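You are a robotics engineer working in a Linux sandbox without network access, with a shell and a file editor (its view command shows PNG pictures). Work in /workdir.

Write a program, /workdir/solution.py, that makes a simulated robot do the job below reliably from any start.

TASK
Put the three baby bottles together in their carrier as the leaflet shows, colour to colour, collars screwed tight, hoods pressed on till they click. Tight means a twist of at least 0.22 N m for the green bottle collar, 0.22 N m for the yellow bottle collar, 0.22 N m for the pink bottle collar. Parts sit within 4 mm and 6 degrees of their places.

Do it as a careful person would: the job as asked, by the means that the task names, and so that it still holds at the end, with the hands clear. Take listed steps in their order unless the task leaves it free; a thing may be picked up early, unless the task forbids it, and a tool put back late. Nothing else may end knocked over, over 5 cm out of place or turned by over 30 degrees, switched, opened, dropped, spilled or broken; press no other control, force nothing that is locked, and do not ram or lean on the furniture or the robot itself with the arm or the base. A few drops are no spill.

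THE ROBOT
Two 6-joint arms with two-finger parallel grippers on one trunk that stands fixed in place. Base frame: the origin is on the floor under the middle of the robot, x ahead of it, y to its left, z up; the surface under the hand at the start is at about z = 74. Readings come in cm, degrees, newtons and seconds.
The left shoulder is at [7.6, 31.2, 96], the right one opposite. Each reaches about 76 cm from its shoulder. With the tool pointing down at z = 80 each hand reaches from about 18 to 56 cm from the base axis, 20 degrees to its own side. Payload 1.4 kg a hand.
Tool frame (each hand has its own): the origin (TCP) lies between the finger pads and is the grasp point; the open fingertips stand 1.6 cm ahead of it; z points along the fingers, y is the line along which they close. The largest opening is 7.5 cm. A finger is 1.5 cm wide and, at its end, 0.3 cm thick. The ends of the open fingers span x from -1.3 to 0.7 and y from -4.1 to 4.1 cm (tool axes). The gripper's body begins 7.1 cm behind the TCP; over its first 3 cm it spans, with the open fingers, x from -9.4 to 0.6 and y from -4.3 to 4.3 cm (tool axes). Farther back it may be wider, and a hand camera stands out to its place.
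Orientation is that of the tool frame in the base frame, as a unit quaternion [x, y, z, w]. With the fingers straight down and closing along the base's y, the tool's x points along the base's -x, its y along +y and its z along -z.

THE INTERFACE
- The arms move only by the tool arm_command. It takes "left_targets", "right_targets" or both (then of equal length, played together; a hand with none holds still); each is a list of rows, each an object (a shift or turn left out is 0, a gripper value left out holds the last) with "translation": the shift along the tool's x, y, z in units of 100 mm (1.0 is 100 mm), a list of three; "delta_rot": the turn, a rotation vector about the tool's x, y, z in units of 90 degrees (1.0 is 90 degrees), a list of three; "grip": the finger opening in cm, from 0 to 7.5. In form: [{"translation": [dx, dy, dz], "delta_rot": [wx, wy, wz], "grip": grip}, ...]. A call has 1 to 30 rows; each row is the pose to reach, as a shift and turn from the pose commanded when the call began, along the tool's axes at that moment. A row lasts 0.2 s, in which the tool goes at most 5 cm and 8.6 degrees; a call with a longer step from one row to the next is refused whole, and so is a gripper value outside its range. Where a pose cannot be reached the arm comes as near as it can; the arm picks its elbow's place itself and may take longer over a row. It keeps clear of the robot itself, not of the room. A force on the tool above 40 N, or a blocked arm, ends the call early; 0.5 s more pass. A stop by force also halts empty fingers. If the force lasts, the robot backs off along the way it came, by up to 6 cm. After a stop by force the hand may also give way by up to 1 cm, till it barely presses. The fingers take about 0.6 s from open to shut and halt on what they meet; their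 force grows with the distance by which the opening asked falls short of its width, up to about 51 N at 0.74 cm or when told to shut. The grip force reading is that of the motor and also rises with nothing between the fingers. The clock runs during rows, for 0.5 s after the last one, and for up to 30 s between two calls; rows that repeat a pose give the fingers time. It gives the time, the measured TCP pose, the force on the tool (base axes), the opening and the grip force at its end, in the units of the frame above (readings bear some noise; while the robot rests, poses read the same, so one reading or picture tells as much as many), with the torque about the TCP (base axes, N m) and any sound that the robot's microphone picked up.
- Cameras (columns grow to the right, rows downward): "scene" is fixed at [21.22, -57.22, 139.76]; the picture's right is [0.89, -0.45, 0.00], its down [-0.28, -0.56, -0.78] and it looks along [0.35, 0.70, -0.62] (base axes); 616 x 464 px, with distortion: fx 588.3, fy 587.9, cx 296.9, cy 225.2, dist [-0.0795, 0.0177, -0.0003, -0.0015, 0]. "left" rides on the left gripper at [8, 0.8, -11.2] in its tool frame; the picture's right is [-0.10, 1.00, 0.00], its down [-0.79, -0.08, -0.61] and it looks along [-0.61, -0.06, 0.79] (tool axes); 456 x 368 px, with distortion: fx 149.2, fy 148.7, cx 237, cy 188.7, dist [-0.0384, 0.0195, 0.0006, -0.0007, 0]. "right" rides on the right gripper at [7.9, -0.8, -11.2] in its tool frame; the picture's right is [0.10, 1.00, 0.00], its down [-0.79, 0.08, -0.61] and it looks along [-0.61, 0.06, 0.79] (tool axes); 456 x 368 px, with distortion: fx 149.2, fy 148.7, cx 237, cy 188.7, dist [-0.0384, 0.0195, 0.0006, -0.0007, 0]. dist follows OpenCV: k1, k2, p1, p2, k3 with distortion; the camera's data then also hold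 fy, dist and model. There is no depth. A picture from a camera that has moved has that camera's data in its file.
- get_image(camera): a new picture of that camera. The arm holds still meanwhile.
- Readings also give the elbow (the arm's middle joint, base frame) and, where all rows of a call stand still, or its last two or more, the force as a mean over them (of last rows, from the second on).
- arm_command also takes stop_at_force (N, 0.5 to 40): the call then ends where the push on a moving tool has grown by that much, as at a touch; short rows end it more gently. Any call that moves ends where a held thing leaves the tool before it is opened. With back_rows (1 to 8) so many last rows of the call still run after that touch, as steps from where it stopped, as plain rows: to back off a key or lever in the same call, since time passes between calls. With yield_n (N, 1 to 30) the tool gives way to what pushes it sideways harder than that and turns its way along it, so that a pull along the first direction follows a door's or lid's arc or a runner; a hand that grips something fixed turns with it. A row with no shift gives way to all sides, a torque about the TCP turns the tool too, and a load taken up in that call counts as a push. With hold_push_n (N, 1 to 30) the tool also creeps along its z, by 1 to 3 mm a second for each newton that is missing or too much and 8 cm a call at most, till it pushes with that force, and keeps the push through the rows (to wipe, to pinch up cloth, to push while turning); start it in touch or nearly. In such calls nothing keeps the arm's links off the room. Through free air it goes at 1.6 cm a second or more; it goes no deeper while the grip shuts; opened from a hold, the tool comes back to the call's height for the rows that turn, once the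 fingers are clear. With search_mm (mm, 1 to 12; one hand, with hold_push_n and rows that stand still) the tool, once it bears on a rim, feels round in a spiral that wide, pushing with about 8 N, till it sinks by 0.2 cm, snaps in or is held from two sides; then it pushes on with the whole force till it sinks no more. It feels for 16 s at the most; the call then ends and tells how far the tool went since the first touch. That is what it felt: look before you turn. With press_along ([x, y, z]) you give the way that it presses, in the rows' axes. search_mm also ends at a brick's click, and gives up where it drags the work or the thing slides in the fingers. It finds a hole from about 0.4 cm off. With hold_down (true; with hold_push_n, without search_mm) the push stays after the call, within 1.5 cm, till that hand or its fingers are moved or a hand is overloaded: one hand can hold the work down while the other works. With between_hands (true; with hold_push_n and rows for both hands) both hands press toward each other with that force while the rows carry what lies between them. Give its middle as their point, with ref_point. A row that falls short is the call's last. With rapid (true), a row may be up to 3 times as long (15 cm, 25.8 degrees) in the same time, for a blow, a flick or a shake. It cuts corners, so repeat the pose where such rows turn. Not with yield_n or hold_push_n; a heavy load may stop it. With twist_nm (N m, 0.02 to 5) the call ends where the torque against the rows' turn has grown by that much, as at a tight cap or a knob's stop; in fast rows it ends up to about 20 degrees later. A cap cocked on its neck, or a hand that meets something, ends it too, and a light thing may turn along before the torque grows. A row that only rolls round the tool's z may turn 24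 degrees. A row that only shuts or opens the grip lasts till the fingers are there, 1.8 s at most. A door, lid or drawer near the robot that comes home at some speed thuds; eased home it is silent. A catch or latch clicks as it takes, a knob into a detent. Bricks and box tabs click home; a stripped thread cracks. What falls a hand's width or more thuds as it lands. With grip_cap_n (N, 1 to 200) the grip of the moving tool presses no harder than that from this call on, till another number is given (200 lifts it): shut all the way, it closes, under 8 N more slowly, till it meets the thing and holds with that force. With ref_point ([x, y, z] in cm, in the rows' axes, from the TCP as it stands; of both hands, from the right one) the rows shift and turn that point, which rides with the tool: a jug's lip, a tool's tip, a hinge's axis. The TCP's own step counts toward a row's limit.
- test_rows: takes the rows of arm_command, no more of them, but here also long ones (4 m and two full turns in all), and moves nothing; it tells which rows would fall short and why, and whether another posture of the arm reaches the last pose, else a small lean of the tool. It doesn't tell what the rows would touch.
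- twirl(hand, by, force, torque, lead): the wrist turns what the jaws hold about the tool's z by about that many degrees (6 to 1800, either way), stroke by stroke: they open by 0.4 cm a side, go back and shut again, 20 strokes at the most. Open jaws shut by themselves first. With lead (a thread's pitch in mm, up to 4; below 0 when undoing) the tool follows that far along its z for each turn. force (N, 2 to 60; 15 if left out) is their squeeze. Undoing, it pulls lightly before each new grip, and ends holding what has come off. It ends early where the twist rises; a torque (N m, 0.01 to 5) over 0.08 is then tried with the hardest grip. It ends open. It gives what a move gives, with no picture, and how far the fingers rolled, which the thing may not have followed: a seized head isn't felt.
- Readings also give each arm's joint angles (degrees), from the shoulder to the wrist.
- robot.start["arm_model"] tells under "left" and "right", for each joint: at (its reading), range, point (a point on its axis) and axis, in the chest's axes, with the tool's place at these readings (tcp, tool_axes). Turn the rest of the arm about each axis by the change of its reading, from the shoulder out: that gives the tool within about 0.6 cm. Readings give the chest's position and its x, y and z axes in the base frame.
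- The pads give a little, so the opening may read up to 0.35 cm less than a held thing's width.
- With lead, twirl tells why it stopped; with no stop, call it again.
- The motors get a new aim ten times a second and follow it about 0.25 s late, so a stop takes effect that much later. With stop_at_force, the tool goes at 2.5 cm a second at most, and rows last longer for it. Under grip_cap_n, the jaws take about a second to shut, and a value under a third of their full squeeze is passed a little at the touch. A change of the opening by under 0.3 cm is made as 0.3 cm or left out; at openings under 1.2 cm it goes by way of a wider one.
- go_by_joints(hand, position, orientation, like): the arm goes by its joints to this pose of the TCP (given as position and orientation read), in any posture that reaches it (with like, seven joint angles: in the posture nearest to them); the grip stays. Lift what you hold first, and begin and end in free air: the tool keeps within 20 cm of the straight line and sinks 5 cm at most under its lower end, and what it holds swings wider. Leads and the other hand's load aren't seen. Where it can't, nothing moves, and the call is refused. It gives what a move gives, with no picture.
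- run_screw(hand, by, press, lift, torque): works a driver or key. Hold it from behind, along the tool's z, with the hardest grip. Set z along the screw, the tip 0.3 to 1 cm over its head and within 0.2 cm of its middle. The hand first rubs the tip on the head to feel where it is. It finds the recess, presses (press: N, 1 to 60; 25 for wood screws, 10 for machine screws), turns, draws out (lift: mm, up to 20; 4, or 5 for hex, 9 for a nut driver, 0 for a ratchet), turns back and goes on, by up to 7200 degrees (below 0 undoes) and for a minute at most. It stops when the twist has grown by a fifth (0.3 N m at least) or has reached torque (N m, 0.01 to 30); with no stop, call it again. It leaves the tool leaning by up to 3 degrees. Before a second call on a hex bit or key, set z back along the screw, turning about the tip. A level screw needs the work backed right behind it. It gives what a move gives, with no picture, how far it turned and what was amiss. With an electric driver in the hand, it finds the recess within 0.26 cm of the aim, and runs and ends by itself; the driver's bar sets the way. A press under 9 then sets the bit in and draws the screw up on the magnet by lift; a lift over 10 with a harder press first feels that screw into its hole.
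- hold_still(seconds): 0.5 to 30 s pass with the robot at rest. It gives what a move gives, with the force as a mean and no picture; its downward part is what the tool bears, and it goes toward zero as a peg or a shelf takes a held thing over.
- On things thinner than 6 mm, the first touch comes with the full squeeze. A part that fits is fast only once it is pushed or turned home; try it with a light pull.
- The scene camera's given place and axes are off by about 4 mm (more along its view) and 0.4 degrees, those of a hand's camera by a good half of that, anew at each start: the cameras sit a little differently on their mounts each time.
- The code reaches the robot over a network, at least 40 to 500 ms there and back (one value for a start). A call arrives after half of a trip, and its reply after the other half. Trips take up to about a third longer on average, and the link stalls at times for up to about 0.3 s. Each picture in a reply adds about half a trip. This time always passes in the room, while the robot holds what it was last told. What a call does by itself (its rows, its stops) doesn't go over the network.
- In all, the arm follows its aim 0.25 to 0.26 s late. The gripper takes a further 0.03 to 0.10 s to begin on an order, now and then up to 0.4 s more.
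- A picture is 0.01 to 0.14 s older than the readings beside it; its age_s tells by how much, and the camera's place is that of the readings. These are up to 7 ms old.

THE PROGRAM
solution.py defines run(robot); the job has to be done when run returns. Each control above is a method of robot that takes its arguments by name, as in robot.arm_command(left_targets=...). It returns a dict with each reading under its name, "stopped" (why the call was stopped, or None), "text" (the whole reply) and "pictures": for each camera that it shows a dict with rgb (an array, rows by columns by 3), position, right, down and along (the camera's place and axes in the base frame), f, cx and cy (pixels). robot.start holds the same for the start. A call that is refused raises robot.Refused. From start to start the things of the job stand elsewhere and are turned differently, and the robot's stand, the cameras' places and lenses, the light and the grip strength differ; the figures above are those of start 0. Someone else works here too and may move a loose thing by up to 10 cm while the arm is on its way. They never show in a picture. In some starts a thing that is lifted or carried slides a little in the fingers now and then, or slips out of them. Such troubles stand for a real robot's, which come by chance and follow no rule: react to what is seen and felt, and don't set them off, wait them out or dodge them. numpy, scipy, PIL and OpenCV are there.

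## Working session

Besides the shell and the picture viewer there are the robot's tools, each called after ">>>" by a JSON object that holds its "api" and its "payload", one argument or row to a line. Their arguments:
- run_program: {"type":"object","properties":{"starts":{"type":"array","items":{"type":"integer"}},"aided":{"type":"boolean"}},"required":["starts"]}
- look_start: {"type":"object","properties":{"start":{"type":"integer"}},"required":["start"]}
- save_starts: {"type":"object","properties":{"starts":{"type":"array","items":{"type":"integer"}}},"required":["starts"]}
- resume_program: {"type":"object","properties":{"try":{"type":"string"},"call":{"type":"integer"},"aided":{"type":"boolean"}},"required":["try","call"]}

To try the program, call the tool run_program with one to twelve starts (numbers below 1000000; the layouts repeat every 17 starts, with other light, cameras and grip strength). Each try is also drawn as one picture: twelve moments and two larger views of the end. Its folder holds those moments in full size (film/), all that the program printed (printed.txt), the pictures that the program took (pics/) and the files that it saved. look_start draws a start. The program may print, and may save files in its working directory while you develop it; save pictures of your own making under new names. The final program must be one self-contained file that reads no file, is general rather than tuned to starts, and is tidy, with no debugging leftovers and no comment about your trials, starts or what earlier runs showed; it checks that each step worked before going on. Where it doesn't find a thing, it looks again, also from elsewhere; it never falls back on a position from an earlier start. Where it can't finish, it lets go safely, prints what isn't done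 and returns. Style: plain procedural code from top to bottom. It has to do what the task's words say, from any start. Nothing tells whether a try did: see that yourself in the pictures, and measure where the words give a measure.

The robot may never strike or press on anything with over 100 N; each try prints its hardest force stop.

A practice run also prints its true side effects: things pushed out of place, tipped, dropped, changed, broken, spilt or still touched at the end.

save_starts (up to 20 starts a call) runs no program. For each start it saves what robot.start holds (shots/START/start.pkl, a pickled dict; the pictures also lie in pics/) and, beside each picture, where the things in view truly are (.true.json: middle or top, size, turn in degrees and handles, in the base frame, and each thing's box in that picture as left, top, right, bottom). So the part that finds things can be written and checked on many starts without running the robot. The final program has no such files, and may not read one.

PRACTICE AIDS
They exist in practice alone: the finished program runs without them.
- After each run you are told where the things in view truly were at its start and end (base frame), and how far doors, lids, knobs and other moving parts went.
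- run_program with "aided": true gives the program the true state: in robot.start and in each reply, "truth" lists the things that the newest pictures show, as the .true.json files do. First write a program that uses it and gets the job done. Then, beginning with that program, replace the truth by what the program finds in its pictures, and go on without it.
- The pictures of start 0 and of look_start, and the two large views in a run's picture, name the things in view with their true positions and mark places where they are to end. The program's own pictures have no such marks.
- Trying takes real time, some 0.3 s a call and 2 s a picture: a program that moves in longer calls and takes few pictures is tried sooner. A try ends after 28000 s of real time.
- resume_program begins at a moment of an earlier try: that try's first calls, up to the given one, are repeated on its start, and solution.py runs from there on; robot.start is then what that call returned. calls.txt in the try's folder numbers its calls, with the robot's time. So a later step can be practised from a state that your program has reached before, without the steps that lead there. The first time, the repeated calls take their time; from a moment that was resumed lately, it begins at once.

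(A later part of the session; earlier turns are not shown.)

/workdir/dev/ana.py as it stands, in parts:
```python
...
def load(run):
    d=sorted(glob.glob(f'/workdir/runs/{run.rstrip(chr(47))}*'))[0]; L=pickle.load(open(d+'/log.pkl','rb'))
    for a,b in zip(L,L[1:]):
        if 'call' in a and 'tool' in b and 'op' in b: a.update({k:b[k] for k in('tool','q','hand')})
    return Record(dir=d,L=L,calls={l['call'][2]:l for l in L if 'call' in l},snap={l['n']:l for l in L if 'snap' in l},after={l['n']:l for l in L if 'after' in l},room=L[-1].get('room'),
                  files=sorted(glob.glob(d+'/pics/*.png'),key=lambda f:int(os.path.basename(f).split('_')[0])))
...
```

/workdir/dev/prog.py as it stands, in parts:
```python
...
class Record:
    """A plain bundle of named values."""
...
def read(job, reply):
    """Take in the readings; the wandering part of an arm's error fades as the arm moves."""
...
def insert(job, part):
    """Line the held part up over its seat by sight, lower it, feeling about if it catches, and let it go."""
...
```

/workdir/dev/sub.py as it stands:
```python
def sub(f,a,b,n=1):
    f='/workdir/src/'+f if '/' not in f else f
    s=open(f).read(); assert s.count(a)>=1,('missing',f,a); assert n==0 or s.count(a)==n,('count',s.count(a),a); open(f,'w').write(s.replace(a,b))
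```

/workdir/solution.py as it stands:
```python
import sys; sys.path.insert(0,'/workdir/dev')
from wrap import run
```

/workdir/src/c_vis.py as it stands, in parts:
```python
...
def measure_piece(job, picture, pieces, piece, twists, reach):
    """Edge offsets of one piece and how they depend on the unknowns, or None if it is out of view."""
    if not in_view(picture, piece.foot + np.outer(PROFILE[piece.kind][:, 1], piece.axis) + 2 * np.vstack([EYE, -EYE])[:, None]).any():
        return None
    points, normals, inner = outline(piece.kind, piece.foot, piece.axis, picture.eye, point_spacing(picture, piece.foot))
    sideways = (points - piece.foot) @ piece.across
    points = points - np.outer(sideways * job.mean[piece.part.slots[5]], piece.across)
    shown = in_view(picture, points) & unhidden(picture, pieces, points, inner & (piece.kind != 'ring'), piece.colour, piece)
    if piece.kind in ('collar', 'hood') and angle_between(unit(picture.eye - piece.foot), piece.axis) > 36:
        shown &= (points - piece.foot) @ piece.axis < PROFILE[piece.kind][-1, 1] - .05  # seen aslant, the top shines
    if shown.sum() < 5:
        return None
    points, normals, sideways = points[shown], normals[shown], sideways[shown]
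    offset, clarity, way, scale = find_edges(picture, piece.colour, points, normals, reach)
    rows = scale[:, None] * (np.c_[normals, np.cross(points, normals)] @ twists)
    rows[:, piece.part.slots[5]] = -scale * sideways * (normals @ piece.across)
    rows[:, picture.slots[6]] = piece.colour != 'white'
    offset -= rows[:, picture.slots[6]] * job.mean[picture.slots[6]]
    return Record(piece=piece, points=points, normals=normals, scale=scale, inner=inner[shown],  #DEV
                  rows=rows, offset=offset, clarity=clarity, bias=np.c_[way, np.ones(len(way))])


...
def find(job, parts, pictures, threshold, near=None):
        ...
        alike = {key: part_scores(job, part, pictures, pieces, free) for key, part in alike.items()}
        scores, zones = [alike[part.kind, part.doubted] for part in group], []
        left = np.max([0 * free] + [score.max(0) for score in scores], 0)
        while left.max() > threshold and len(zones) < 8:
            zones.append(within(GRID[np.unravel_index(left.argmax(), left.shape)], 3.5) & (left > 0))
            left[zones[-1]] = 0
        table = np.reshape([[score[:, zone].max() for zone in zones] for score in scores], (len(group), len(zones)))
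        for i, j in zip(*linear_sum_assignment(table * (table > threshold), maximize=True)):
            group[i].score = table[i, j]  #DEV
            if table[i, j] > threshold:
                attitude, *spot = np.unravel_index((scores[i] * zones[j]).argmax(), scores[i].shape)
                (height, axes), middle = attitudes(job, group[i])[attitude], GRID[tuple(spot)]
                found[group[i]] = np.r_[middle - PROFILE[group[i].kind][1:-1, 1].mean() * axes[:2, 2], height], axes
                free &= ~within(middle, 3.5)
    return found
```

>>> {"api": "run_program", "payload": {
  "starts": [3,6,8,15,16,17],
  "aided": true
}}

```text
start 3: the program ran to its end; ended at 1529 s after 768 calls; force stops 0; side effects: none; picture: runs/039_start3/film.png
truly, at the start (base frame, cm): bottle carrier middle [44.0, 11.5, 75.9], turned -168.0 degrees; green sleeved bottle middle [49.5, 30.6, 79.6], turned -100.0 degrees; vent tube middle [27.9, 41.2, 79.3], turned -126.0 degrees; teat middle [43.6, -13.6, 76.1], turned 110.0 degrees; yellow sleeved bottle middle [40.0, -1.8, 79.6], turned 80.0 degrees; vent tube middle [33.2, 37.4, 79.3], turned -126.0 degrees; teat middle [46.9, -19.6, 76.1], turned -110.0 degrees; pink sleeved bottle middle [23.6, 18.7, 79.6], turned 159.0 degrees; vent tube middle [38.4, 33.7, 79.3], turned -126.0 degrees; teat middle [31.8, -29.7, 76.1], turned -70.0 degrees; green bottle collar middle [53.8, -33.2, 75.3], turned 91.0 degrees; green bottle hood middle [31.6, -17.1, 76.0], turned 79.0 degrees; yellow bottle collar middle [51.0, -5.3, 75.3], turned 173.0 degrees; yellow bottle hood middle [29.0, -39.6, 76.0], turned 102.0 degrees; pink bottle collar middle [26.2, 2.4, 75.3], turned -146.0 degrees; pink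 bottle hood middle [24.8, -7.4, 76.0], turned -172.0 degrees
truly, at the end (base frame, cm): bottle carrier middle [44.1, 11.5, 75.9], turned -168.0 degrees; green sleeved bottle middle [52.1, 13.2, 80.3], turned -129.0 degrees; vent tube middle [52.0, 13.1, 81.9], turned -170.0 degrees; yellow sleeved bottle middle [44.1, 11.5, 80.3], turned 82.0 degrees; vent tube middle [44.1, 11.6, 81.9], turned 180.0 degrees; pink sleeved bottle middle [36.2, 9.9, 80.3], turned 145.0 degrees; green bottle collar middle [52.1, 13.2, 86.2], turned -127.0 degrees; green bottle hood middle [52.1, 13.2, 88.9], turned 125.0 degrees; yellow bottle collar middle [44.1, 11.5, 86.2], turned -87.0 degrees; yellow bottle hood middle [44.1, 11.5, 88.9], turned -154.0 degrees; pink bottle collar middle [36.2, 9.9, 86.2], turned 11.0 degrees; pink bottle hood middle [36.2, 9.9, 88.9], turned -97.0 degrees; drying stand middle [33.2, 37.5, 76.5], turned -126.0 degrees; teal baby t-shirt middle [44.0, -70.7, 76.0], its own corners (two of the hem, then the upper outer ends) [[41.7, -72.0, 74.1], [36.6, -64.7, 75.0], [39.9, -68.6, 74.8], [51.9, -77.4, 74.1]], the middle of its top edge [44.2, -59.0, 74.2], 32% lying open
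Trouble: the white teat does not sit right
All three bottles are put together.

start 6: the program ran to its end; ended at 1564 s after 849 calls; force stops 0; side effects: none; picture: runs/039_start6/film.png
truly, at the start (base frame, cm): bottle carrier middle [51.7, 7.7, 75.9], turned -92.0 degrees; green sleeved bottle middle [57.8, 29.5, 79.6], turned 159.0 degrees; vent tube middle [45.2, 39.9, 79.3], turned -97.0 degrees; teat middle [41.2, -7.1, 76.1], turned 108.0 degrees; yellow sleeved bottle middle [35.6, 47.1, 79.6], turned 34.0 degrees; vent tube middle [51.6, 39.2, 79.3], turned -97.0 degrees; teat middle [31.9, 16.3, 76.1], turned -101.0 degrees; pink sleeved bottle middle [38.8, 24.5, 79.6], turned 75.0 degrees; vent tube middle [58.1, 38.4, 79.3], turned -97.0 degrees; teat middle [60.7, -7.6, 76.1], turned 120.0 degrees; green bottle collar middle [50.8, -9.5, 75.3], turned -55.0 degrees; green bottle hood middle [35.8, -14.9, 76.0], turned -37.0 degrees; yellow bottle collar middle [45.9, -30.4, 75.3], turned -162.0 degrees; yellow bottle hood middle [39.4, 0.3, 76.0], turned 159.0 degrees; pink bottle collar middle [39.5, 11.6, 75.3], turned -177.0 degrees; pink bottle hood middle [64.1, -36.3, 76.0], turned -78.0 degrees
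truly, at the end (base frame, cm): bottle carrier middle [52.0, 7.7, 75.9], turned -92.0 degrees; green sleeved bottle middle [52.4, 15.8, 80.3], turned 122.0 degrees; vent tube middle [52.5, 15.8, 81.9], turned -138.0 degrees; yellow sleeved bottle middle [52.1, 7.8, 80.3], turned -40.0 degrees; vent tube middle [52.1, 7.9, 81.9], turned -154.0 degrees; pink sleeved bottle middle [51.7, -0.2, 80.3], turned 55.0 degrees; vent tube middle [51.6, -0.2, 81.9], turned -146.0 degrees; teat middle [51.6, -0.2, 88.1], turned 110.0 degrees; green bottle collar middle [52.4, 15.8, 86.2], turned 32.0 degrees; green bottle hood middle [52.4, 15.8, 88.9], turned 8.0 degrees; yellow bottle collar middle [52.1, 7.8, 86.2], turned -7.0 degrees; yellow bottle hood middle [52.1, 7.8, 88.9], turned 157.0 degrees; pink bottle collar middle [51.7, -0.2, 86.2], turned -87.0 degrees; pink bottle hood middle [51.7, -0.2, 88.9], turned -48.0 degrees; drying stand middle [51.6, 39.1, 76.5], turned -97.0 degrees; teal baby t-shirt middle [54.0, -65.7, 76.0], its own corners (two of the hem, then the upper outer ends) [[51.7, -67.0, 74.1], [46.6, -59.7, 75.0], [49.9, -63.6, 74.8], [61.9, -72.4, 74.1]], the middle of its top edge [54.2, -54.0, 74.2], 32% lying open
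All three bottles are put together.

start 8: the program ran to its end; ended at 2054 s after 989 calls; force stops 0; side effects: none; picture: runs/039_start8/film.png
truly, at the start (base frame, cm): bottle carrier middle [56.4, 11.4, 75.9], turned -90.0 degrees; green sleeved bottle middle [33.5, 30.7, 79.6], turned 161.0 degrees; vent tube middle [45.2, 38.0, 79.3], turned -84.0 degrees; teat middle [45.2, 9.6, 76.1], turned 28.0 degrees; yellow sleeved bottle middle [42.6, 22.7, 79.6], turned 0.0 degrees; vent tube middle [51.6, 38.7, 79.3], turned -84.0 degrees; teat middle [42.7, -14.2, 76.1], turned 134.0 degrees; pink sleeved bottle middle [48.9, 49.6, 79.6], turned 67.0 degrees; vent tube middle [58.1, 39.3, 79.3], turned -84.0 degrees; teat middle [39.9, -26.4, 76.1], turned 40.0 degrees; green bottle collar middle [60.5, -5.7, 75.3], turned 177.0 degrees; green bottle hood middle [66.1, -16.4, 76.0], turned -23.0 degrees; yellow bottle collar middle [34.2, 8.7, 75.3], turned 35.0 degrees; yellow bottle hood middle [55.1, -27.1, 76.0], turned -167.0 degrees; pink bottle collar middle [43.6, -2.6, 75.3], turned -178.0 degrees; pink bottle hood middle [52.5, -9.2, 76.0], turned -85.0 degrees
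truly, at the end (base frame, cm): bottle carrier middle [57.0, 11.2, 75.9], turned -89.0 degrees; green sleeved bottle middle [56.9, 19.1, 80.3], turned 139.0 degrees; vent tube middle [57.1, 3.2, 81.9], turned -135.0 degrees; yellow sleeved bottle middle [57.1, 11.1, 80.3], turned -2.0 degrees; vent tube middle [57.1, 11.1, 81.9], turned -124.0 degrees; pink sleeved bottle middle [57.1, 3.2, 80.3], turned -4.0 degrees; vent tube middle [57.0, 19.1, 81.9], turned -123.0 degrees; green bottle collar middle [56.9, 19.1, 86.2], turned -35.0 degrees; green bottle hood middle [56.9, 19.1, 88.9], turned 39.0 degrees; yellow bottle collar middle [57.1, 11.1, 86.2], turned 164.0 degrees; yellow bottle hood middle [57.1, 11.1, 88.9], turned 161.0 degrees; pink bottle collar middle [57.1, 3.2, 86.2], turned -42.0 degrees; pink bottle hood middle [57.1, 3.2, 88.9], turned -71.0 degrees; drying stand middle [51.6, 38.7, 76.5], turned -85.0 degrees; teal baby t-shirt middle [54.0, -65.7, 76.0], its own corners (two of the hem, then the upper outer ends) [[51.7, -67.0, 74.1], [46.6, -59.7, 75.0], [49.9, -63.6, 74.8], [61.9, -72.4, 74.1]], the middle of its top edge [54.2, -54.0, 74.2], 32% lying open
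Trouble: the white teat does not sit right
Trouble: the left hand does not get into place
Trouble: the yellow hood does not sit right
All three bottles are put together.

start 15: the program ran to its end; ended at 1751 s after 825 calls; force stops 0; side effects: none; picture: runs/039_start15/film.png
truly, at the start (base frame, cm): bottle carrier middle [56.5, 15.9, 75.9], turned 87.0 degrees; green sleeved bottle middle [42.0, 54.8, 79.6], turned 161.0 degrees; vent tube middle [31.8, 41.0, 79.3], turned -88.0 degrees; teat middle [31.4, 20.6, 76.1], turned -152.0 degrees; yellow sleeved bottle middle [29.8, 29.2, 79.6], turned 152.0 degrees; vent tube middle [38.3, 41.2, 79.3], turned -88.0 degrees; teat middle [57.8, -12.5, 76.1], turned -78.0 degrees; pink sleeved bottle middle [56.2, 35.1, 79.6], turned 44.0 degrees; vent tube middle [44.8, 41.5, 79.3], turned -88.0 degrees; teat middle [46.7, 11.2, 76.1], turned -99.0 degrees; green bottle collar middle [62.6, -20.5, 75.3], turned -160.0 degrees; green bottle hood middle [29.0, -0.7, 76.0], turned 37.0 degrees; yellow bottle collar middle [40.8, 2.1, 75.3], turned 156.0 degrees; yellow bottle hood middle [36.5, -10.1, 76.0], turned 59.0 degrees; pink bottle collar middle [38.3, 16.4, 75.3], turned 164.0 degrees; pink bottle hood middle [46.9, -10.5, 76.0], turned -4.0 degrees
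truly, at the end (base frame, cm): bottle carrier middle [56.9, 15.8, 75.9], turned 87.0 degrees; green sleeved bottle middle [56.6, 7.8, 80.3], turned 91.0 degrees; vent tube middle [57.3, 23.7, 81.9], turned -111.0 degrees; yellow sleeved bottle middle [56.9, 15.8, 80.3], turned 119.0 degrees; vent tube middle [56.9, 15.9, 81.9], turned -136.0 degrees; pink sleeved bottle middle [57.3, 23.8, 80.3], turned 17.0 degrees; vent tube middle [56.6, 7.9, 81.9], turned -149.0 degrees; green bottle collar middle [56.6, 7.8, 86.2], turned -40.0 degrees; green bottle hood middle [56.6, 7.8, 88.9], turned 97.0 degrees; yellow bottle collar middle [56.9, 15.8, 86.2], turned -77.0 degrees; yellow bottle hood middle [56.9, 15.8, 88.9], turned 116.0 degrees; pink bottle collar middle [57.3, 23.8, 86.2], turned -64.0 degrees; pink bottle hood middle [57.3, 23.8, 88.9], turned 42.0 degrees; drying stand middle [38.4, 41.2, 76.5], turned -88.0 degrees; teal baby t-shirt middle [49.0, -60.7, 76.0], its own corners (two of the hem, then the upper outer ends) [[46.7, -62.0, 74.1], [41.6, -54.7, 75.0], [44.9, -58.6, 74.8], [56.9, -67.4, 74.1]], the middle of its top edge [49.2, -49.0, 74.2], 32% lying open
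Trouble: the white teat does not sit right
All three bottles are put together.

start 16: the program ran to its end; ended at 1464 s after 850 calls; force stops 0; side effects: none; picture: runs/039_start16/film.png
truly, at the start (base frame, cm): bottle carrier middle [43.0, 5.0, 75.9], turned -90.0 degrees; green sleeved bottle middle [32.2, 11.6, 79.6], turned 81.0 degrees; vent tube middle [27.2, 35.0, 79.3], turned -81.0 degrees; teat middle [35.1, -17.5, 76.1], turned 157.0 degrees; yellow sleeved bottle middle [63.3, 38.5, 79.6], turned 114.0 degrees; vent tube middle [33.6, 36.0, 79.3], turned -81.0 degrees; teat middle [42.4, -36.7, 76.1], turned 180.0 degrees; pink sleeved bottle middle [24.1, 13.0, 79.6], turned -71.0 degrees; vent tube middle [40.0, 37.0, 79.3], turned -81.0 degrees; teat middle [34.7, -10.8, 76.1], turned -17.0 degrees; green bottle collar middle [55.5, -19.0, 75.3], turned 172.0 degrees; green bottle hood middle [61.9, -32.2, 76.0], turned 138.0 degrees; yellow bottle collar middle [24.6, -20.1, 75.3], turned 13.0 degrees; yellow bottle hood middle [55.1, 3.2, 76.0], turned -71.0 degrees; pink bottle collar middle [24.0, -1.5, 75.3], turned -159.0 degrees; pink bottle hood middle [42.8, -17.9, 76.0], turned 168.0 degrees
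truly, at the end (base frame, cm): bottle carrier middle [43.0, 5.0, 75.9], turned -90.0 degrees; green sleeved bottle middle [43.0, 13.1, 80.3], turned 83.0 degrees; vent tube middle [42.8, 13.1, 81.9], turned -137.0 degrees; yellow sleeved bottle middle [43.0, 5.1, 80.3], turned 53.0 degrees; vent tube middle [43.0, 5.0, 81.9], turned -133.0 degrees; teat middle [43.0, -2.9, 88.1], turned -149.0 degrees; pink sleeved bottle middle [43.0, -3.0, 80.3], turned -113.0 degrees; vent tube middle [43.0, -3.0, 81.9], turned -151.0 degrees; green bottle collar middle [43.0, 13.1, 86.2], turned -13.0 degrees; green bottle hood middle [43.0, 13.1, 88.9], turned -178.0 degrees; yellow bottle collar middle [43.0, 5.1, 86.2], turned 158.0 degrees; yellow bottle hood middle [43.0, 5.1, 88.9], turned -88.0 degrees; pink bottle collar middle [43.0, -3.0, 86.2], turned 168.0 degrees; pink bottle hood middle [43.0, -3.0, 88.9], turned -147.0 degrees; drying stand middle [33.6, 36.1, 76.5], turned -81.0 degrees; teal baby t-shirt middle [44.0, -70.7, 76.0], its own corners (two of the hem, then the upper outer ends) [[41.7, -72.0, 74.1], [36.6, -64.7, 75.0], [39.9, -68.5, 74.8], [51.9, -77.4, 74.1]], the middle of its top edge [44.2, -59.0, 74.2], 32% lying open
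Trouble: the green collar catches on the way in
All three bottles are put together.

start 17: the program ran to its end; ended at 1581 s after 837 calls; force stops 0; side effects: none; picture: runs/039_start17/film.png
truly, at the start (base frame, cm): bottle carrier middle [46.8, 16.6, 75.9], turned -94.0 degrees; green sleeved bottle middle [30.2, 36.8, 79.6], turned 136.0 degrees; vent tube middle [44.1, 54.0, 79.3], turned -124.0 degrees; teat middle [70.2, -11.4, 76.1], turned -161.0 degrees; yellow sleeved bottle middle [34.9, 24.6, 79.6], turned 127.0 degrees; vent tube middle [49.4, 50.3, 79.3], turned -124.0 degrees; teat middle [43.9, -8.5, 76.1], turned -168.0 degrees; pink sleeved bottle middle [45.5, 34.2, 79.6], turned 1.0 degrees; vent tube middle [54.8, 46.6, 79.3], turned -124.0 degrees; teat middle [57.9, 15.2, 76.1], turned 32.0 degrees; green bottle collar middle [59.4, 7.8, 75.3], turned 24.0 degrees; green bottle hood middle [36.4, 4.2, 76.0], turned -42.0 degrees; yellow bottle collar middle [35.6, 13.7, 75.3], turned 121.0 degrees; yellow bottle hood middle [32.0, -8.0, 76.0], turned -63.0 degrees; pink bottle collar middle [59.4, -11.5, 75.3], turned -70.0 degrees; pink bottle hood middle [58.1, -2.9, 76.0], turned 66.0 degrees
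truly, at the end (base frame, cm): bottle carrier middle [46.8, 16.7, 75.9], turned -94.0 degrees; green sleeved bottle middle [47.2, 24.7, 80.3], turned 106.0 degrees; vent tube middle [47.3, 24.8, 81.9], turned -142.0 degrees; yellow sleeved bottle middle [46.7, 16.7, 80.3], turned 107.0 degrees; pink sleeved bottle middle [46.4, 8.8, 80.3], turned -51.0 degrees; green bottle collar middle [47.2, 24.7, 86.2], turned -174.0 degrees; green bottle hood middle [47.2, 24.7, 88.9], turned 3.0 degrees; yellow bottle collar middle [46.7, 16.7, 86.2], turned -129.0 degrees; yellow bottle hood middle [46.7, 16.7, 88.9], turned -40.0 degrees; pink bottle collar middle [46.4, 8.8, 86.2], turned 70.0 degrees; pink bottle hood middle [46.4, 8.8, 88.9], turned 82.0 degrees; teal baby t-shirt middle [49.0, -55.7, 76.0], its own corners (two of the hem, then the upper outer ends) [[46.7, -57.0, 74.1], [41.6, -49.7, 75.0], [44.9, -53.6, 74.8], [56.9, -62.4, 74.1]], the middle of its top edge [49.2, -44.0, 74.2], 32% lying open
Trouble: the left arm was stopped: stopped in row 5 (left hand): the held thing left the tool; the commanded pose is now the measured one
Trouble: the right arm was stopped: stopped in row 2 (right hand): the held thing left the tool; the commanded pose is now the measured one
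Trouble: the yellow collar is not to be seen where it was
All three bottles are put together.
```

View /workdir/runs/039_start17/film.png

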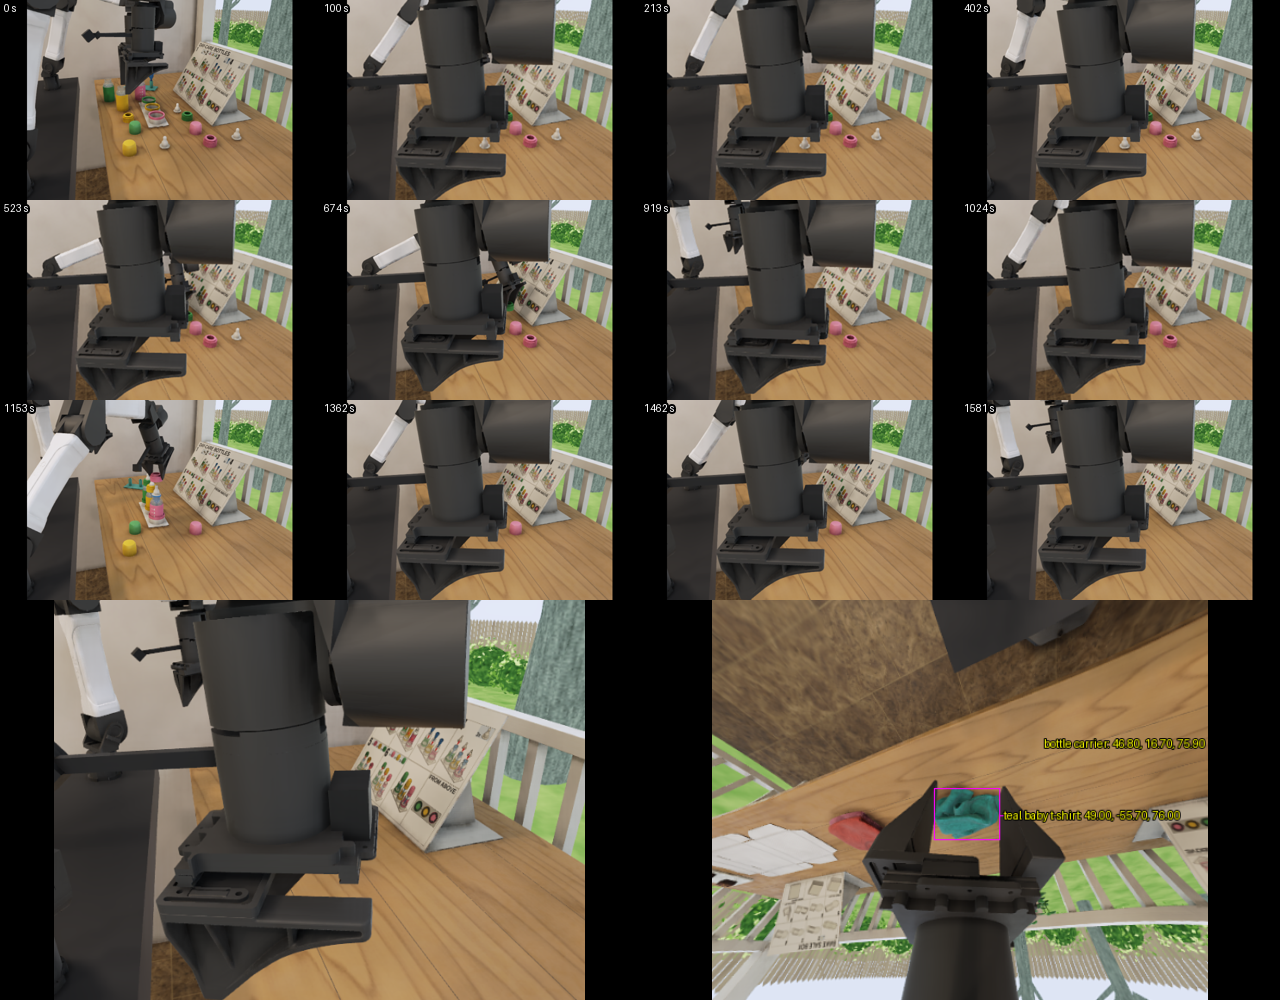

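```bash
cd /workdir; for s in 3 6 8 15 16 17; do echo == $s; grep "TROUBLE\|TIGHT\|DOUBT\|sought\|SLIP" runs/039_start$s/trace.txt | cut -c1-170; done; cat dev/tr.sh
```

```text
== 3
229 TROUBLE the white teat does not sit right
430  TIGHT at 645 [0.11 0.12 0.09 0.32 0.5 ] base 0.08
539  TIGHT at 630 [0.13 0.07 0.08 0.12 0.5 ] base 0.095
641  TIGHT at 630 [0.11 0.1  0.13 0.16 0.43] base 0.09
== 6
459  TIGHT at 645 [0.1  0.1  0.15 0.37 0.52] base 0.1
578  TIGHT at 645 [0.1  0.06 0.11 0.4  0.76] base 0.10500000000000001
716  TIGHT at 630 [0.12 0.17 0.17 0.11 0.53] base 0.11
== 8
330 TROUBLE the white teat does not sit right
482 TROUBLE the left hand does not get into place
500  TIGHT at 630 [0.15 0.14 0.1  0.17 0.58] base 0.12
613  TIGHT at 630 [0.12 0.11 0.11 0.24 0.65] base 0.12
755  TIGHT at 630 [0.12 0.11 0.1  0.16 0.45] base 0.11
869 TROUBLE the yellow hood does not sit right
== 15
280 TROUBLE the white teat does not sit right
452  TIGHT at 630 [0.15 0.13 0.12 0.21 0.52] base 0.1
562  TIGHT at 645 [0.12 0.06 0.27 0.38 0.49] base 0.09
696  TIGHT at 645 [0.06 0.13 0.17 0.27 0.64] base 0.1
== 16
379 TROUBLE the green collar catches on the way in
499  TIGHT at 630 [0.11 0.15 0.15 0.16 0.41] base 0.09
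608  TIGHT at 630 [0.09 0.1  0.1  0.17 0.4 ] base 0.08499999999999999
715  TIGHT at 630 [0.13 0.13 0.14 0.21 0.5 ] base 0.095
== 17
116 TROUBLE the left arm was stopped: stopped in row 5 (left hand): the held thing left the tool; the commanded pose is now the measured one
325 TROUBLE the right arm was stopped: stopped in row 2 (right hand): the held thing left the tool; the commanded pose is now the measured one
463  TIGHT at 615 [0.11 0.1  0.09 0.17 0.47] base 0.1
467  DOUBT yellow collar
467 TROUBLE the yellow collar is not to be seen where it was
489   sought yellow collar [29.49 19.84 74.01] centre [29.49 19.84 75.31] true (array([30.1, 19.4, 75.3]), 0)
599  TIGHT at 630 [0.14 0.11 0.14 0.29 0.5 ] base 0.08499999999999999
708  TIGHT at 615 [0.11 0.07 0.13 0.12 0.44] base 0.09
awk -v a=$2 -v b=$3 '$1>=a && $1<=b' /workdir/runs/$1/trace.txt | grep -v "STEP\|   F \[" | grep -v "look [a-z]* *$" | cut -c1-${4:-215}
```

```bash
cd /workdir && sh dev/tr.sh 039_start3 214 245 190; echo; sh dev/tr.sh 039_start8 318 346 190; echo; sh dev/tr.sh 039_start15 268 296 190
```

```text
215   look scene teat* 0/0.00 tilt 1.0/2 e[ 0.13 -0.71 -0.12] | bottle 0/0.00 tilt 0.1/0 e[ 0.08 -0.57  0.01] | REL [ 0.05 -0.14 -0.12] | off [-0.09  0.14  3.5 ]
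216   look left teat* 77/0.70 tilt 0.5/2 e[ 0.16 -0.63 -0.07] | bottle 32/0.92 tilt 0.1/0 e[ 0.03 -0.57  0.01] | REL [ 0.13 -0.06 -0.08] | off [0.04 0.22 3.55]
218   look left teat* 78/0.71 tilt 0.2/2 e[ 0.23 -0.6  -0.21] | bottle 36/0.94 tilt 0.2/0 e[ 0.02 -0.57  0.01] | REL [ 0.22 -0.03 -0.22] | off [-0.08  0.16  1.8 ]
223   lower reached 0.21 F [-0.7  0.1  3. ]
228   look left teat 83/0.47 tilt 16.2/9 e[ 0.07 -0.17  0.15] | bottle 32/0.94 tilt 0.2/0 e[-0.01 -0.48  0.01] | REL [0.08 0.31 0.15] | off [ 0.08 -0.28  0.45]
229   look scene teat 0/0.00 tilt 16.2/9 e[ 0.07 -0.18  0.15] | bottle 0/0.00 tilt 0.2/0 e[-0.01 -0.49  0.01] | REL [0.08 0.31 0.14] | off [ 0.08 -0.28  0.45]
229 TROUBLE the white teat does not sit right
229  back_out left
232 FIT white teat -> green try 2 t 459.9 cpu 48
232  plan left lean 20 yaw 15 way [0. 0. 1.] cost 0.6 at [51.87 12.45 86.46] detour []
235   look left teat 68/0.44 tilt 16.1/9 e[-0.09 -0.19  0.19] stray by:10/0.0
238   look left teat 80/0.32 tilt 16.0/9 e[-0.12 -0.21  0.15] stray by:12/0.4 tw:80/0.3
243   look left teat* 51/0.55 tilt 16.4/9 e[-0.14 -0.44 -0.01] stray by:10/0.2
244   look scene teat* 16/0.56 tilt 16.1/9 e[-0.22 -0.41  0.01]
244  picked 1.9
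244  insert

318   look left teat* 59/0.84 tilt 0.4/1 e[-0.72 -0.99 -0.15] | bottle 24/0.85 tilt 0.1/0 e[-0.82 -0.99 -0.04] | REL [ 0.1   0.   -0.11] | off [-0.31 -0.02  1.51]
324   lower reached 0.19 F [ 2.8 -0.3  3.2]
329   look left teat 66/0.82 tilt 8.1/9 e[-0.62 -0.96 -0.18] | bottle 18/0.78 tilt 0.1/0 e[-0.83 -0.83 -0.04] | REL [ 0.2  -0.12 -0.15] | off [-0.07 -0.15  0.1 ]
330   look scene teat 25/1.00 tilt 8.0/9 e[-0.78 -0.97 -0.05] | bottle 20/0.56 tilt 0.1/0 e[-0.84 -0.88 -0.04] | REL [ 0.06 -0.09 -0.01] | off [-0.21 -0.11  0.23]
330 TROUBLE the white teat does not sit right
330  back_out left
331 FIT white teat -> green try 2 t 673.0 cpu 53
331  plan left lean 30 yaw 0 way [0. 0. 1.] cost 1.0 at [55.46 18.42 86.2 ] detour []
333   look left teat 72/0.84 tilt 8.2/9 e[-0.76 -0.95 -0.04]
336   look left teat 84/0.71 tilt 8.3/9 e[-0.75 -0.94 -0.06]
341   look left teat* 71/0.61 tilt 8.0/8 e[-0.74 -0.9  -0.12]
342   look scene teat* 16/1.00 tilt 7.6/8 e[-0.8  -0.92 -0.19]
342  picked 1.89
342  insert
344   look scene teat* 15/1.00 tilt 0.6/2 e[-0.89 -1.03 -0.14] | bottle 20/0.57 tilt 0.1/0 e[-0.82 -0.89 -0.04] | REL [-0.07 -0.14 -0.1 ] | off [-0.19  0.16  3.43]
345   look left teat* 73/0.59 tilt 0.7/2 e[-0.82 -0.92 -0.17] | bottle 26/0.88 tilt 0.1/0 e[-0.82 -0.89 -0.04] | REL [ 0.   -0.03 -0.13] | off [-0.12  0.25  3.4 ]

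269   look left teat* 64/0.88 tilt 1.4/0 e[ 1.05  2.93 -0.08] | bottle 28/0.82 tilt 0.3/0 e[ 1.09  2.93 -0.02] | REL [-0.04 -0.   -0.06] | off [-0.31  0.08  1.47]
274   lower reached 0.3 F [ 1.3 -0.5  1.6]
279   look left teat 70/0.67 tilt 2.8/8 e[1.07 2.88 0.18] | bottle 24/0.78 tilt 0.3/0 e[ 1.06  2.91 -0.02] | REL [ 0.01 -0.03  0.2 ] | off [0.18 0.   0.42]
280   look scene teat 50/0.99 tilt 7.3/8 e[1.05 2.88 0.07] | bottle 22/0.82 tilt 0.3/0 e[ 1.06  2.91 -0.02] | REL [-0.01 -0.03  0.09] | off [ 0.34 -0.06  0.34] stray cp:15/0.0
280 TROUBLE the white teat does not sit right
280  back_out left
281 FIT white teat -> yellow try 2 t 597.9 cpu 62
281  plan left lean 35 yaw 345 way [0. 0. 1.] cost 2.0 at [57.81 18.76 86.32] detour []
284   look left teat 72/0.50 tilt 7.4/8 e[1.05 2.87 0.08]
287   look left teat 82/0.83 tilt 7.6/8 e[1.06 2.88 0.04]
293   look left teat* 74/0.78 tilt 8.0/8 e[ 1.13  2.83 -0.02]
294   look scene teat* 26/1.00 tilt 8.5/8 e[ 1.13  2.85 -0.13] stray cp:15/0.0
294  picked 2.01
294  insert
296   look scene teat* 25/0.99 tilt 0.5/1 e[ 1.04  3.   -0.18] | bottle 22/0.82 tilt 0.3/0 e[ 1.06  2.91 -0.02] | REL [-0.02  0.09 -0.17] | off [0.07 0.06 3.86] stray cp:15/0.0
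```

```bash
cd /workdir && sh dev/tr.sh 039_start16 325 420 200 | cut -c1-200; echo; sh dev/tr.sh 039_start8 850 885 190
```

```text
325   look right collar* 47/0.94 tilt 0.2/0 e[-0.05 -0.65 -0.07]
326   look scene collar* 9/1.00 tilt 0.3/0 e[-0.04 -0.65 -0.08] stray bg:24/0.3
326  picked 4.56
326  insert
329   look scene collar* 18/0.89 tilt 1.7/1 e[ 0.18 -0.54 -0.13] | bottle 24/0.33 tilt 0.1/0 e[ 0.28 -0.59 -0.02] | REL [-0.1   0.05 -0.11] | off [-0.32 -0.49  7.49] stray bg:24/0.3
330   look right collar* 45/0.97 tilt 1.4/1 e[ 0.26 -0.55 -0.08] | bottle 26/0.85 tilt 0.1/0 e[ 0.27 -0.6  -0.02] | REL [-0.01  0.04 -0.06] | off [-0.23 -0.49  7.54]
333   look right collar* 44/0.96 tilt 0.3/0 e[ 0.18 -0.57 -0.01] | bottle 34/0.92 tilt 0.1/0 e[ 0.27 -0.6  -0.02] | REL [-0.09  0.02  0.01] | off [-0.1   0.02  2.71]
337   lower reached 0.89 F [-0.4 -0.8  6.6]
339   look right collar* 41/0.98 tilt 2.9/4 e[ 0.22 -0.56 -0.05] | bottle 34/0.94 tilt 0.1/0 e[ 0.29 -0.62 -0.02] | REL [-0.07  0.06 -0.03] | off [0.29 0.29 2.18]
346   lower reached 1.44 F [ 0.1 -0.1  2.3]
348   look right collar* 42/0.99 tilt 0.1/1 e[ 0.26 -0.52 -0.09] | bottle 36/0.94 tilt 0.2/0 e[ 0.3  -0.61 -0.02] | REL [-0.04  0.09 -0.07] | off [0.15 0.29 2.23]
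351   lower reached 1.36 F [1.5 1.7 2. ]
353   look right collar* 42/1.00 tilt 0.3/1 e[ 0.29 -0.44 -0.13] | bottle 34/0.92 tilt 0.2/0 e[ 0.26 -0.63 -0.02] | REL [ 0.02  0.18 -0.11] | off [0.2  0.27 2.69]
357   lower reached 1.34 F [0.4 0.5 3.3]
359   look right collar* 42/1.00 tilt 0.7/0 e[ 0.32 -0.45 -0.14] | bottle 38/0.95 tilt 0.2/0 e[ 0.29 -0.63 -0.02] | REL [ 0.03  0.18 -0.12] | off [0.12 0.39 2.38]
365   lower reached 1.06 F [-1.1 -2.1  7.8]
367   look right collar* 43/0.93 tilt 0.3/1 e[ 0.25 -0.44 -0.11] | bottle 38/0.95 tilt 0.2/0 e[ 0.24 -0.57 -0.02] | REL [ 0.01  0.14 -0.09] | off [0.39 0.13 2.01]
372   lower reached 0.79 F [-1.8 -0.9  3.7]
374   look right collar* 42/0.94 tilt 5.8/8 e[ 0.3  -0.44 -0.02] | bottle 38/0.95 tilt 0.2/0 e[ 0.24 -0.56 -0.02] | REL [0.06 0.12 0.  ] | off [0.07 0.01 2.01]
378   lower reached 2.06 F [-0.9 -1.5  1.1]
379 TROUBLE the green collar catches on the way in
379  back_out right
382  set_down
386   look right collar* 43/0.95 tilt 6.6/7 e[ 0.31 -0.36 -0.14]
390   lower reached -0.18 F [-4.2 -3.8  5.5]
395   look right collar 70/0.96 tilt 0.0/0 e[ 0.2  -0.56 -0.  ]
395 FIT green collar -> green try 2 t 670.8 cpu 74
395  plan left lean 10 yaw 300 way [0. 0. 1.] cost 0.5 at [32.    4.14 74.  ] detour []
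400   look left collar 96/0.93 tilt 0.0/0 e[ 0.22 -0.53 -0.01]
403   look left collar 84/0.87 tilt 0.0/0 e[ 0.23 -0.53 -0.01]
408   look left collar* 44/1.00 tilt 0.1/1 e[ 0.17 -0.27  0.18]
409   look scene collar* 0/0.00 tilt 0.1/1 e[ 0.16 -0.29  0.17] stray by:13/0.0
409  picked 4.52
409  insert
412   look scene collar* 0/0.00 tilt 1.1/1 e[ 0.07 -0.52  0.07] | bottle 0/0.00 tilt 0.2/0 e[ 0.22 -0.6  -0.03] | REL [-0.15  0.08  0.1 ] | off [ 0.03 -0.15  7.4 ]
413   look left collar* 43/1.00 tilt 1.4/1 e[ 0.09 -0.45  0.06] | bottle 14/0.86 tilt 0.2/0 e[ 0.21 -0.62 -0.03] | REL [-0.12  0.17  0.09] | off [ 0.07 -0.06  7.39]
415   look left collar* 28/1.00 tilt 0.7/0 e[ 0.12 -0.52 -0.  ] | bottle 22/0.84 tilt 0.2/0 e[ 0.2  -0.61 -0.03] | REL [-0.09  0.09  0.02] | off [-0.22 -0.02  2.62]

854   look scene hood* 0/0.00 tilt 0.5/2 e[-0.74 -1.11 -0.09] | bottle 41/0.80 tilt 0.2/0 e[-0.7  -0.89 -0.04] | REL [-0.05 -0.22 -0.05] | off [-0.34  0.02  5.45]
855   look left hood* 41/0.88 tilt 0.4/2 e[-0.75 -0.94 -0.07] | bottle 68/0.78 tilt 0.2/0 e[-0.7  -0.9  -0.04] | REL [-0.05 -0.04 -0.02] | off [-0.34  0.2   5.48]
858   look left hood* 22/0.78 tilt 1.2/2 e[-0.76 -0.88 -0.04] | bottle 58/0.89 tilt 0.2/0 e[-0.71 -0.9  -0.04] | REL [-0.05  0.02  0.01] | off [-0.06 -0.03  1.41]
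863   lower reached 0.2 F [-9.   2.6 -0.9]
868   look left hood 50/0.96 tilt 15.7/19 e[-0.59 -0.98 -0.21] | bottle 30/0.85 tilt 0.2/0 e[-0.73 -0.86 -0.04] | REL [ 0.14 -0.12 -0.17] | off [-0.29  0.22 -0.2 ]
869   look scene hood 12/1.00 tilt 16.2/19 e[-0.69 -0.95 -0.05] | bottle 24/0.75 tilt 0.2/0 e[-0.73 -0.9  -0.04] | REL [ 0.04 -0.05 -0.  ] | off [-0.38  0.27 -0.02]
869 TROUBLE the yellow hood does not sit right
869  back_out left
872 FIT yellow hood -> yellow try 3 t 1796.2 cpu 115
872  plan left lean 40 yaw 60 way [0. 0. 1.] cost 3.9 at [55.88 10.55 86.93] detour []
875   look left hood 41/1.00 tilt 18.6/19 e[-0.79 -0.9   0.11]
879   look left hood 44/0.93 tilt 18.4/19 e[-0.79 -0.89  0.1 ]
884   look left hood* 48/0.94 tilt 18.3/17 e[-0.75 -0.89  0.03]
885   look scene hood* 13/0.92 tilt 18.3/17 e[-0.75 -0.9   0.03]
885  picked 4.47
885  insert
```

```bash
cd /workdir && cat > /tmp/t.py <<'EOF'
import sys; sys.path.insert(0,'/workdir/dev')
from ana import *
R=load('039_start16')
for n,l in R.calls.items():
    if 326<=n<=432 and l['call'][0]=='get_image':
        T=[t for t in l['truth'] if np.linalg.norm(np.array(t['centre'][:2])-[43,13])<2.5]
        print(n,l['call'][1]['camera'],[(t['name'].split()[-1],t['centre'],t['tilt']) for t in T if not t['name'].endswith('tube')])
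    elif 333<=n<=378:
        print('   ',n,l['tool'][0],l['right_wrist_force'], l['right_opening'])
EOF
python3 /tmp/t.py; sh dev/tr.sh 039_start16 415 435 200
```

```text
326 scene [('bottle', [43.0, 13.1, 80.3], 0), ('teat', [43.0, 13.1, 88.1], 0)]
329 scene [('bottle', [43.0, 13.1, 80.3], 0), ('teat', [43.0, 13.1, 88.1], 0), ('collar', [42.8, 12.6, 94.2], 1)]
330 right [('bottle', [43.0, 13.1, 80.3], 0), ('teat', [43.0, 13.1, 88.1], 0), ('collar', [42.8, 12.6, 94.2], 1)]
333 right [('bottle', [43.0, 13.1, 80.3], 0), ('teat', [43.0, 13.1, 88.1], 0), ('collar', [43.0, 13.1, 89.3], 0)]
    334 [43.02 12.08 89.77] [-4.7, -5.9, -1.2] 4.56
    335 [42.9  12.1  88.96] [-3.7, -3.7, 0.9] 4.56
    336 [43.   12.23 88.44] [-0.2, 0.4, 2.7] 4.56
    337 [43.39 12.38 88.15] [-0.4, -0.8, 6.6] 4.56
    338 [43.41 12.33 89.47] [-4.3, -4.7, -2.4] 4.56
339 right [('bottle', [43.0, 13.1, 80.3], 0), ('teat', [43.2, 13.2, 88.1], 0), ('collar', [43.4, 13.4, 88.8], 4)]
    340 [43.12 11.92 89.14] [5.4, 7.0, -0.4] 4.56
    341 [43.12 12.11 89.4 ] [3.4, 4.4, -0.6] 4.56
    342 [43.09 12.15 89.45] [1.2, 1.9, -1.9] 4.56
    343 [43.31 12.33 89.84] [-2.1, -2.8, -1.9] 4.56
    344 [43.26 12.3  89.75] [3.9, 4.7, 0.4] 4.56
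    345 [43.01 12.09 88.91] [3.1, 4.1, 1.2] 4.56
    346 [43.17 12.26 88.65] [0.1, -0.1, 2.3] 4.56
    347 [43.22 12.3  89.54] [-0.4, -1.0, -3.4] 4.56
348 right [('bottle', [43.0, 13.1, 80.3], 0), ('teat', [43.2, 13.2, 88.1], 0), ('collar', [43.2, 13.3, 88.9], 1)]
    349 [42.97 11.89 89.6 ] [6.3, 6.6, -0.2] 4.56
    350 [42.8  11.66 88.9 ] [4.9, 4.5, 0.3] 4.56
    351 [42.91 11.84 88.58] [1.5, 1.7, 2.0] 4.56
    352 [43.22 12.23 89.88] [-1.1, -1.1, -1.1] 4.56
353 right [('bottle', [43.0, 13.1, 80.3], 0), ('teat', [43.2, 13.1, 88.1], 0), ('collar', [43.2, 13.2, 89.4], 1)]
    354 [42.64 11.87 89.33] [6.7, 6.7, -0.3] 4.56
    355 [42.89 12.16 89.75] [-3.9, -3.6, -2.5] 4.56
    356 [42.7  12.08 88.93] [4.0, 3.7, 1.3] 4.56
    357 [42.78 12.11 88.59] [0.4, 0.5, 3.3] 4.56
    358 [43.21 12.24 89.63] [-1.6, -2.0, -2.9] 4.56
359 right [('bottle', [43.0, 13.1, 80.3], 0), ('teat', [43.2, 13.1, 88.1], 0), ('collar', [43.1, 13.3, 89.1], 0)]
    360 [43.32 11.99 89.66] [-3.3, -3.5, -1.8] 4.56
    361 [43.14 12.   89.65] [3.9, 3.4, -1.2] 4.56
    362 [43.21 11.86 89.75] [-3.3, -4.3, -1.7] 4.56
    363 [43.03 11.62 89.17] [0.1, 0.2, 2.7] 4.56
    364 [43.1  11.84 88.43] [0.6, 0.7, 3.7] 4.56
    365 [43.29 12.3  88.32] [-1.1, -2.1, 7.8] 4.56
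    366 [43.17 12.11 89.29] [-1.9, -2.6, -3.2] 4.56
367 right [('bottle', [42.9, 13.0, 80.3], 0), ('teat', [43.0, 13.0, 88.1], 0), ('collar', [43.3, 13.0, 88.7], 1)]
    368 [43.18 12.24 89.54] [-1.9, -2.6, -2.8] 4.56
    369 [43.14 12.23 89.67] [-1.5, -3.3, -3.0] 4.56
    370 [42.82 11.97 88.94] [2.9, 2.3, 1.3] 4.56
    371 [43.01 12.14 88.58] [-0.5, 0.3, 2.7] 4.56
    372 [43.14 12.23 88.05] [-1.8, -0.9, 3.7] 4.56
    373 [43.06 12.02 89.22] [2.0, 2.3, -2.6] 4.56
374 right [('bottle', [42.9, 13.0, 80.3], 0), ('teat', [43.0, 13.0, 88.1], 0), ('collar', [43.0, 13.0, 88.6], 8)]
    375 [42.57 11.26 89.23] [4.8, 6.7, -1.1] 4.56
    376 [42.53 11.46 89.33] [2.4, 1.7, -2.2] 4.56
    377 [42.73 11.54 89.61] [-0.8, -1.2, -2.9] 4.56
    378 [42.62 11.64 89.19] [-0.9, -1.5, 1.1] 4.56
386 right [('bottle', [42.9, 13.0, 80.3], 0), ('teat', [42.8, 12.8, 88.1], 0)]
395 right [('bottle', [42.9, 13.0, 80.3], 0), ('teat', [42.8, 12.8, 88.1], 0)]
400 left [('bottle', [42.9, 13.0, 80.3], 0), ('teat', [42.8, 12.8, 88.1], 0)]
403 left [('bottle', [42.9, 13.0, 80.3], 0), ('teat', [42.8, 12.8, 88.1], 0)]
408 left [('bottle', [42.9, 13.0, 80.3], 0), ('teat', [42.8, 12.8, 88.1], 0)]
409 scene [('bottle', [42.9, 13.0, 80.3], 0), ('teat', [42.8, 12.8, 88.1], 0)]
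412 scene [('bottle', [42.9, 13.0, 80.3], 0), ('teat', [42.8, 12.8, 88.1], 0), ('collar', [43.1, 12.8, 93.9], 1)]
413 left [('bottle', [42.9, 13.0, 80.3], 0), ('teat', [42.8, 12.8, 88.1], 0), ('collar', [43.1, 12.8, 93.9], 1)]
415 left [('bottle', [42.9, 13.0, 80.3], 0), ('teat', [42.8, 12.8, 88.1], 0), ('collar', [42.8, 12.9, 89.2], 0)]
427 left [('bottle', [42.8, 13.0, 80.3], 0), ('teat', [42.8, 13.0, 88.1], 0), ('collar', [42.8, 13.0, 86.6], 0)]
428 scene [('bottle', [42.8, 13.0, 80.3], 0), ('teat', [42.8, 13.0, 88.1], 0), ('collar', [42.8, 13.0, 86.6], 0)]
430 left [('bottle', [42.8, 13.0, 80.3], 0), ('teat', [42.8, 13.0, 88.1], 0), ('collar', [42.8, 13.0, 86.6], 0)]
415   look left collar* 28/1.00 tilt 0.7/0 e[ 0.12 -0.52 -0.  ] | bottle 22/0.84 tilt 0.2/0 e[ 0.2  -0.61 -0.03] | REL [-0.09  0.09  0.02] | off [-0.22 -0.02  2.62]
421   lower reached -0.18 F [-0.2 -0.3  4.3]
427   look left collar 69/0.97 tilt 1.1/0 e[ 0.35 -0.62 -0.07] | bottle 18/0.81 tilt 0.2/0 e[ 0.26 -0.56 -0.03] | REL [ 0.09 -0.05 -0.04] | off [ 0.06 -0.08 -0.04]
428   look scene collar 0/0.00 tilt 1.0/0 e[ 0.33 -0.64 -0.06] | bottle 0/0.00 tilt 0.2/0 e[ 0.25 -0.59 -0.03] | REL [ 0.08 -0.05 -0.04] | off [ 0.06 -0.08 -0.04]
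428 SCREW green
428  stroke left lean 10 yaw 30 span 120 cost 3.3
430   look left bottle 82/0.94 tilt 0.2/0 e[ 0.24 -0.57 -0.03]
433   look left bottle 80/0.94 tilt 0.2/0 e[ 0.24 -0.57 -0.02]
```

```bash
cd /workdir && cat > /tmp/e4.py <<'EOF'
import sys,re; sys.path.insert(0,'/workdir/dev')
from sub import sub
sub('c_vis.py','''    return Record(piece=piece, points=points, normals=normals, scale=scale, inner=inner[shown],  #DEV
                  rows=rows, offset=offset, clarity=clarity, bias=np.c_[way, np.ones(len(way))])''',
'''    return Record(piece=piece, rows=rows, offset=offset, clarity=clarity, bias=np.c_[way, np.ones(len(way))])''')
sub('c_vis.py','''            group[i].score = table[i, j]  #DEV
''','')
EOF
python3 /tmp/e4.py
cat > mk.sh <<'EOF'
cd /workdir; cat src/*.py > dev/final.py
python3 - <<'PY'
s=open('/workdir/dev/final.py').read()
a='return Record(piece=piece, rows=rows,'; assert a in s
s=s.replace(a,'return Record(piece=piece, points=points, normals=normals, scale=scale, rows=rows,')
import re
s,n=re.subn(r'(\n( +)for i, j in zip\(\*linear_sum_assignment[^\n]*\n)',r'\1\2    group[i].score = table[i, j]\n',s); assert n==1
open('/workdir/dev/prog.py','w').write(s)
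PY
EOF
sh mk.sh; diff dev/final.py dev/prog.py; awk 'length>120' dev/final.py | wc -l; awk 'length>130' dev/final.py | wc -l; cp dev/final.py solution.py
```

```text
578c578
<     return Record(piece=piece, rows=rows, offset=offset, clarity=clarity, bias=np.c_[way, np.ones(len(way))])
---
>     return Record(piece=piece, points=points, normals=normals, scale=scale, rows=rows, offset=offset, clarity=clarity, bias=np.c_[way, np.ones(len(way))])
707a708
>             group[i].score = table[i, j]
39
13
```

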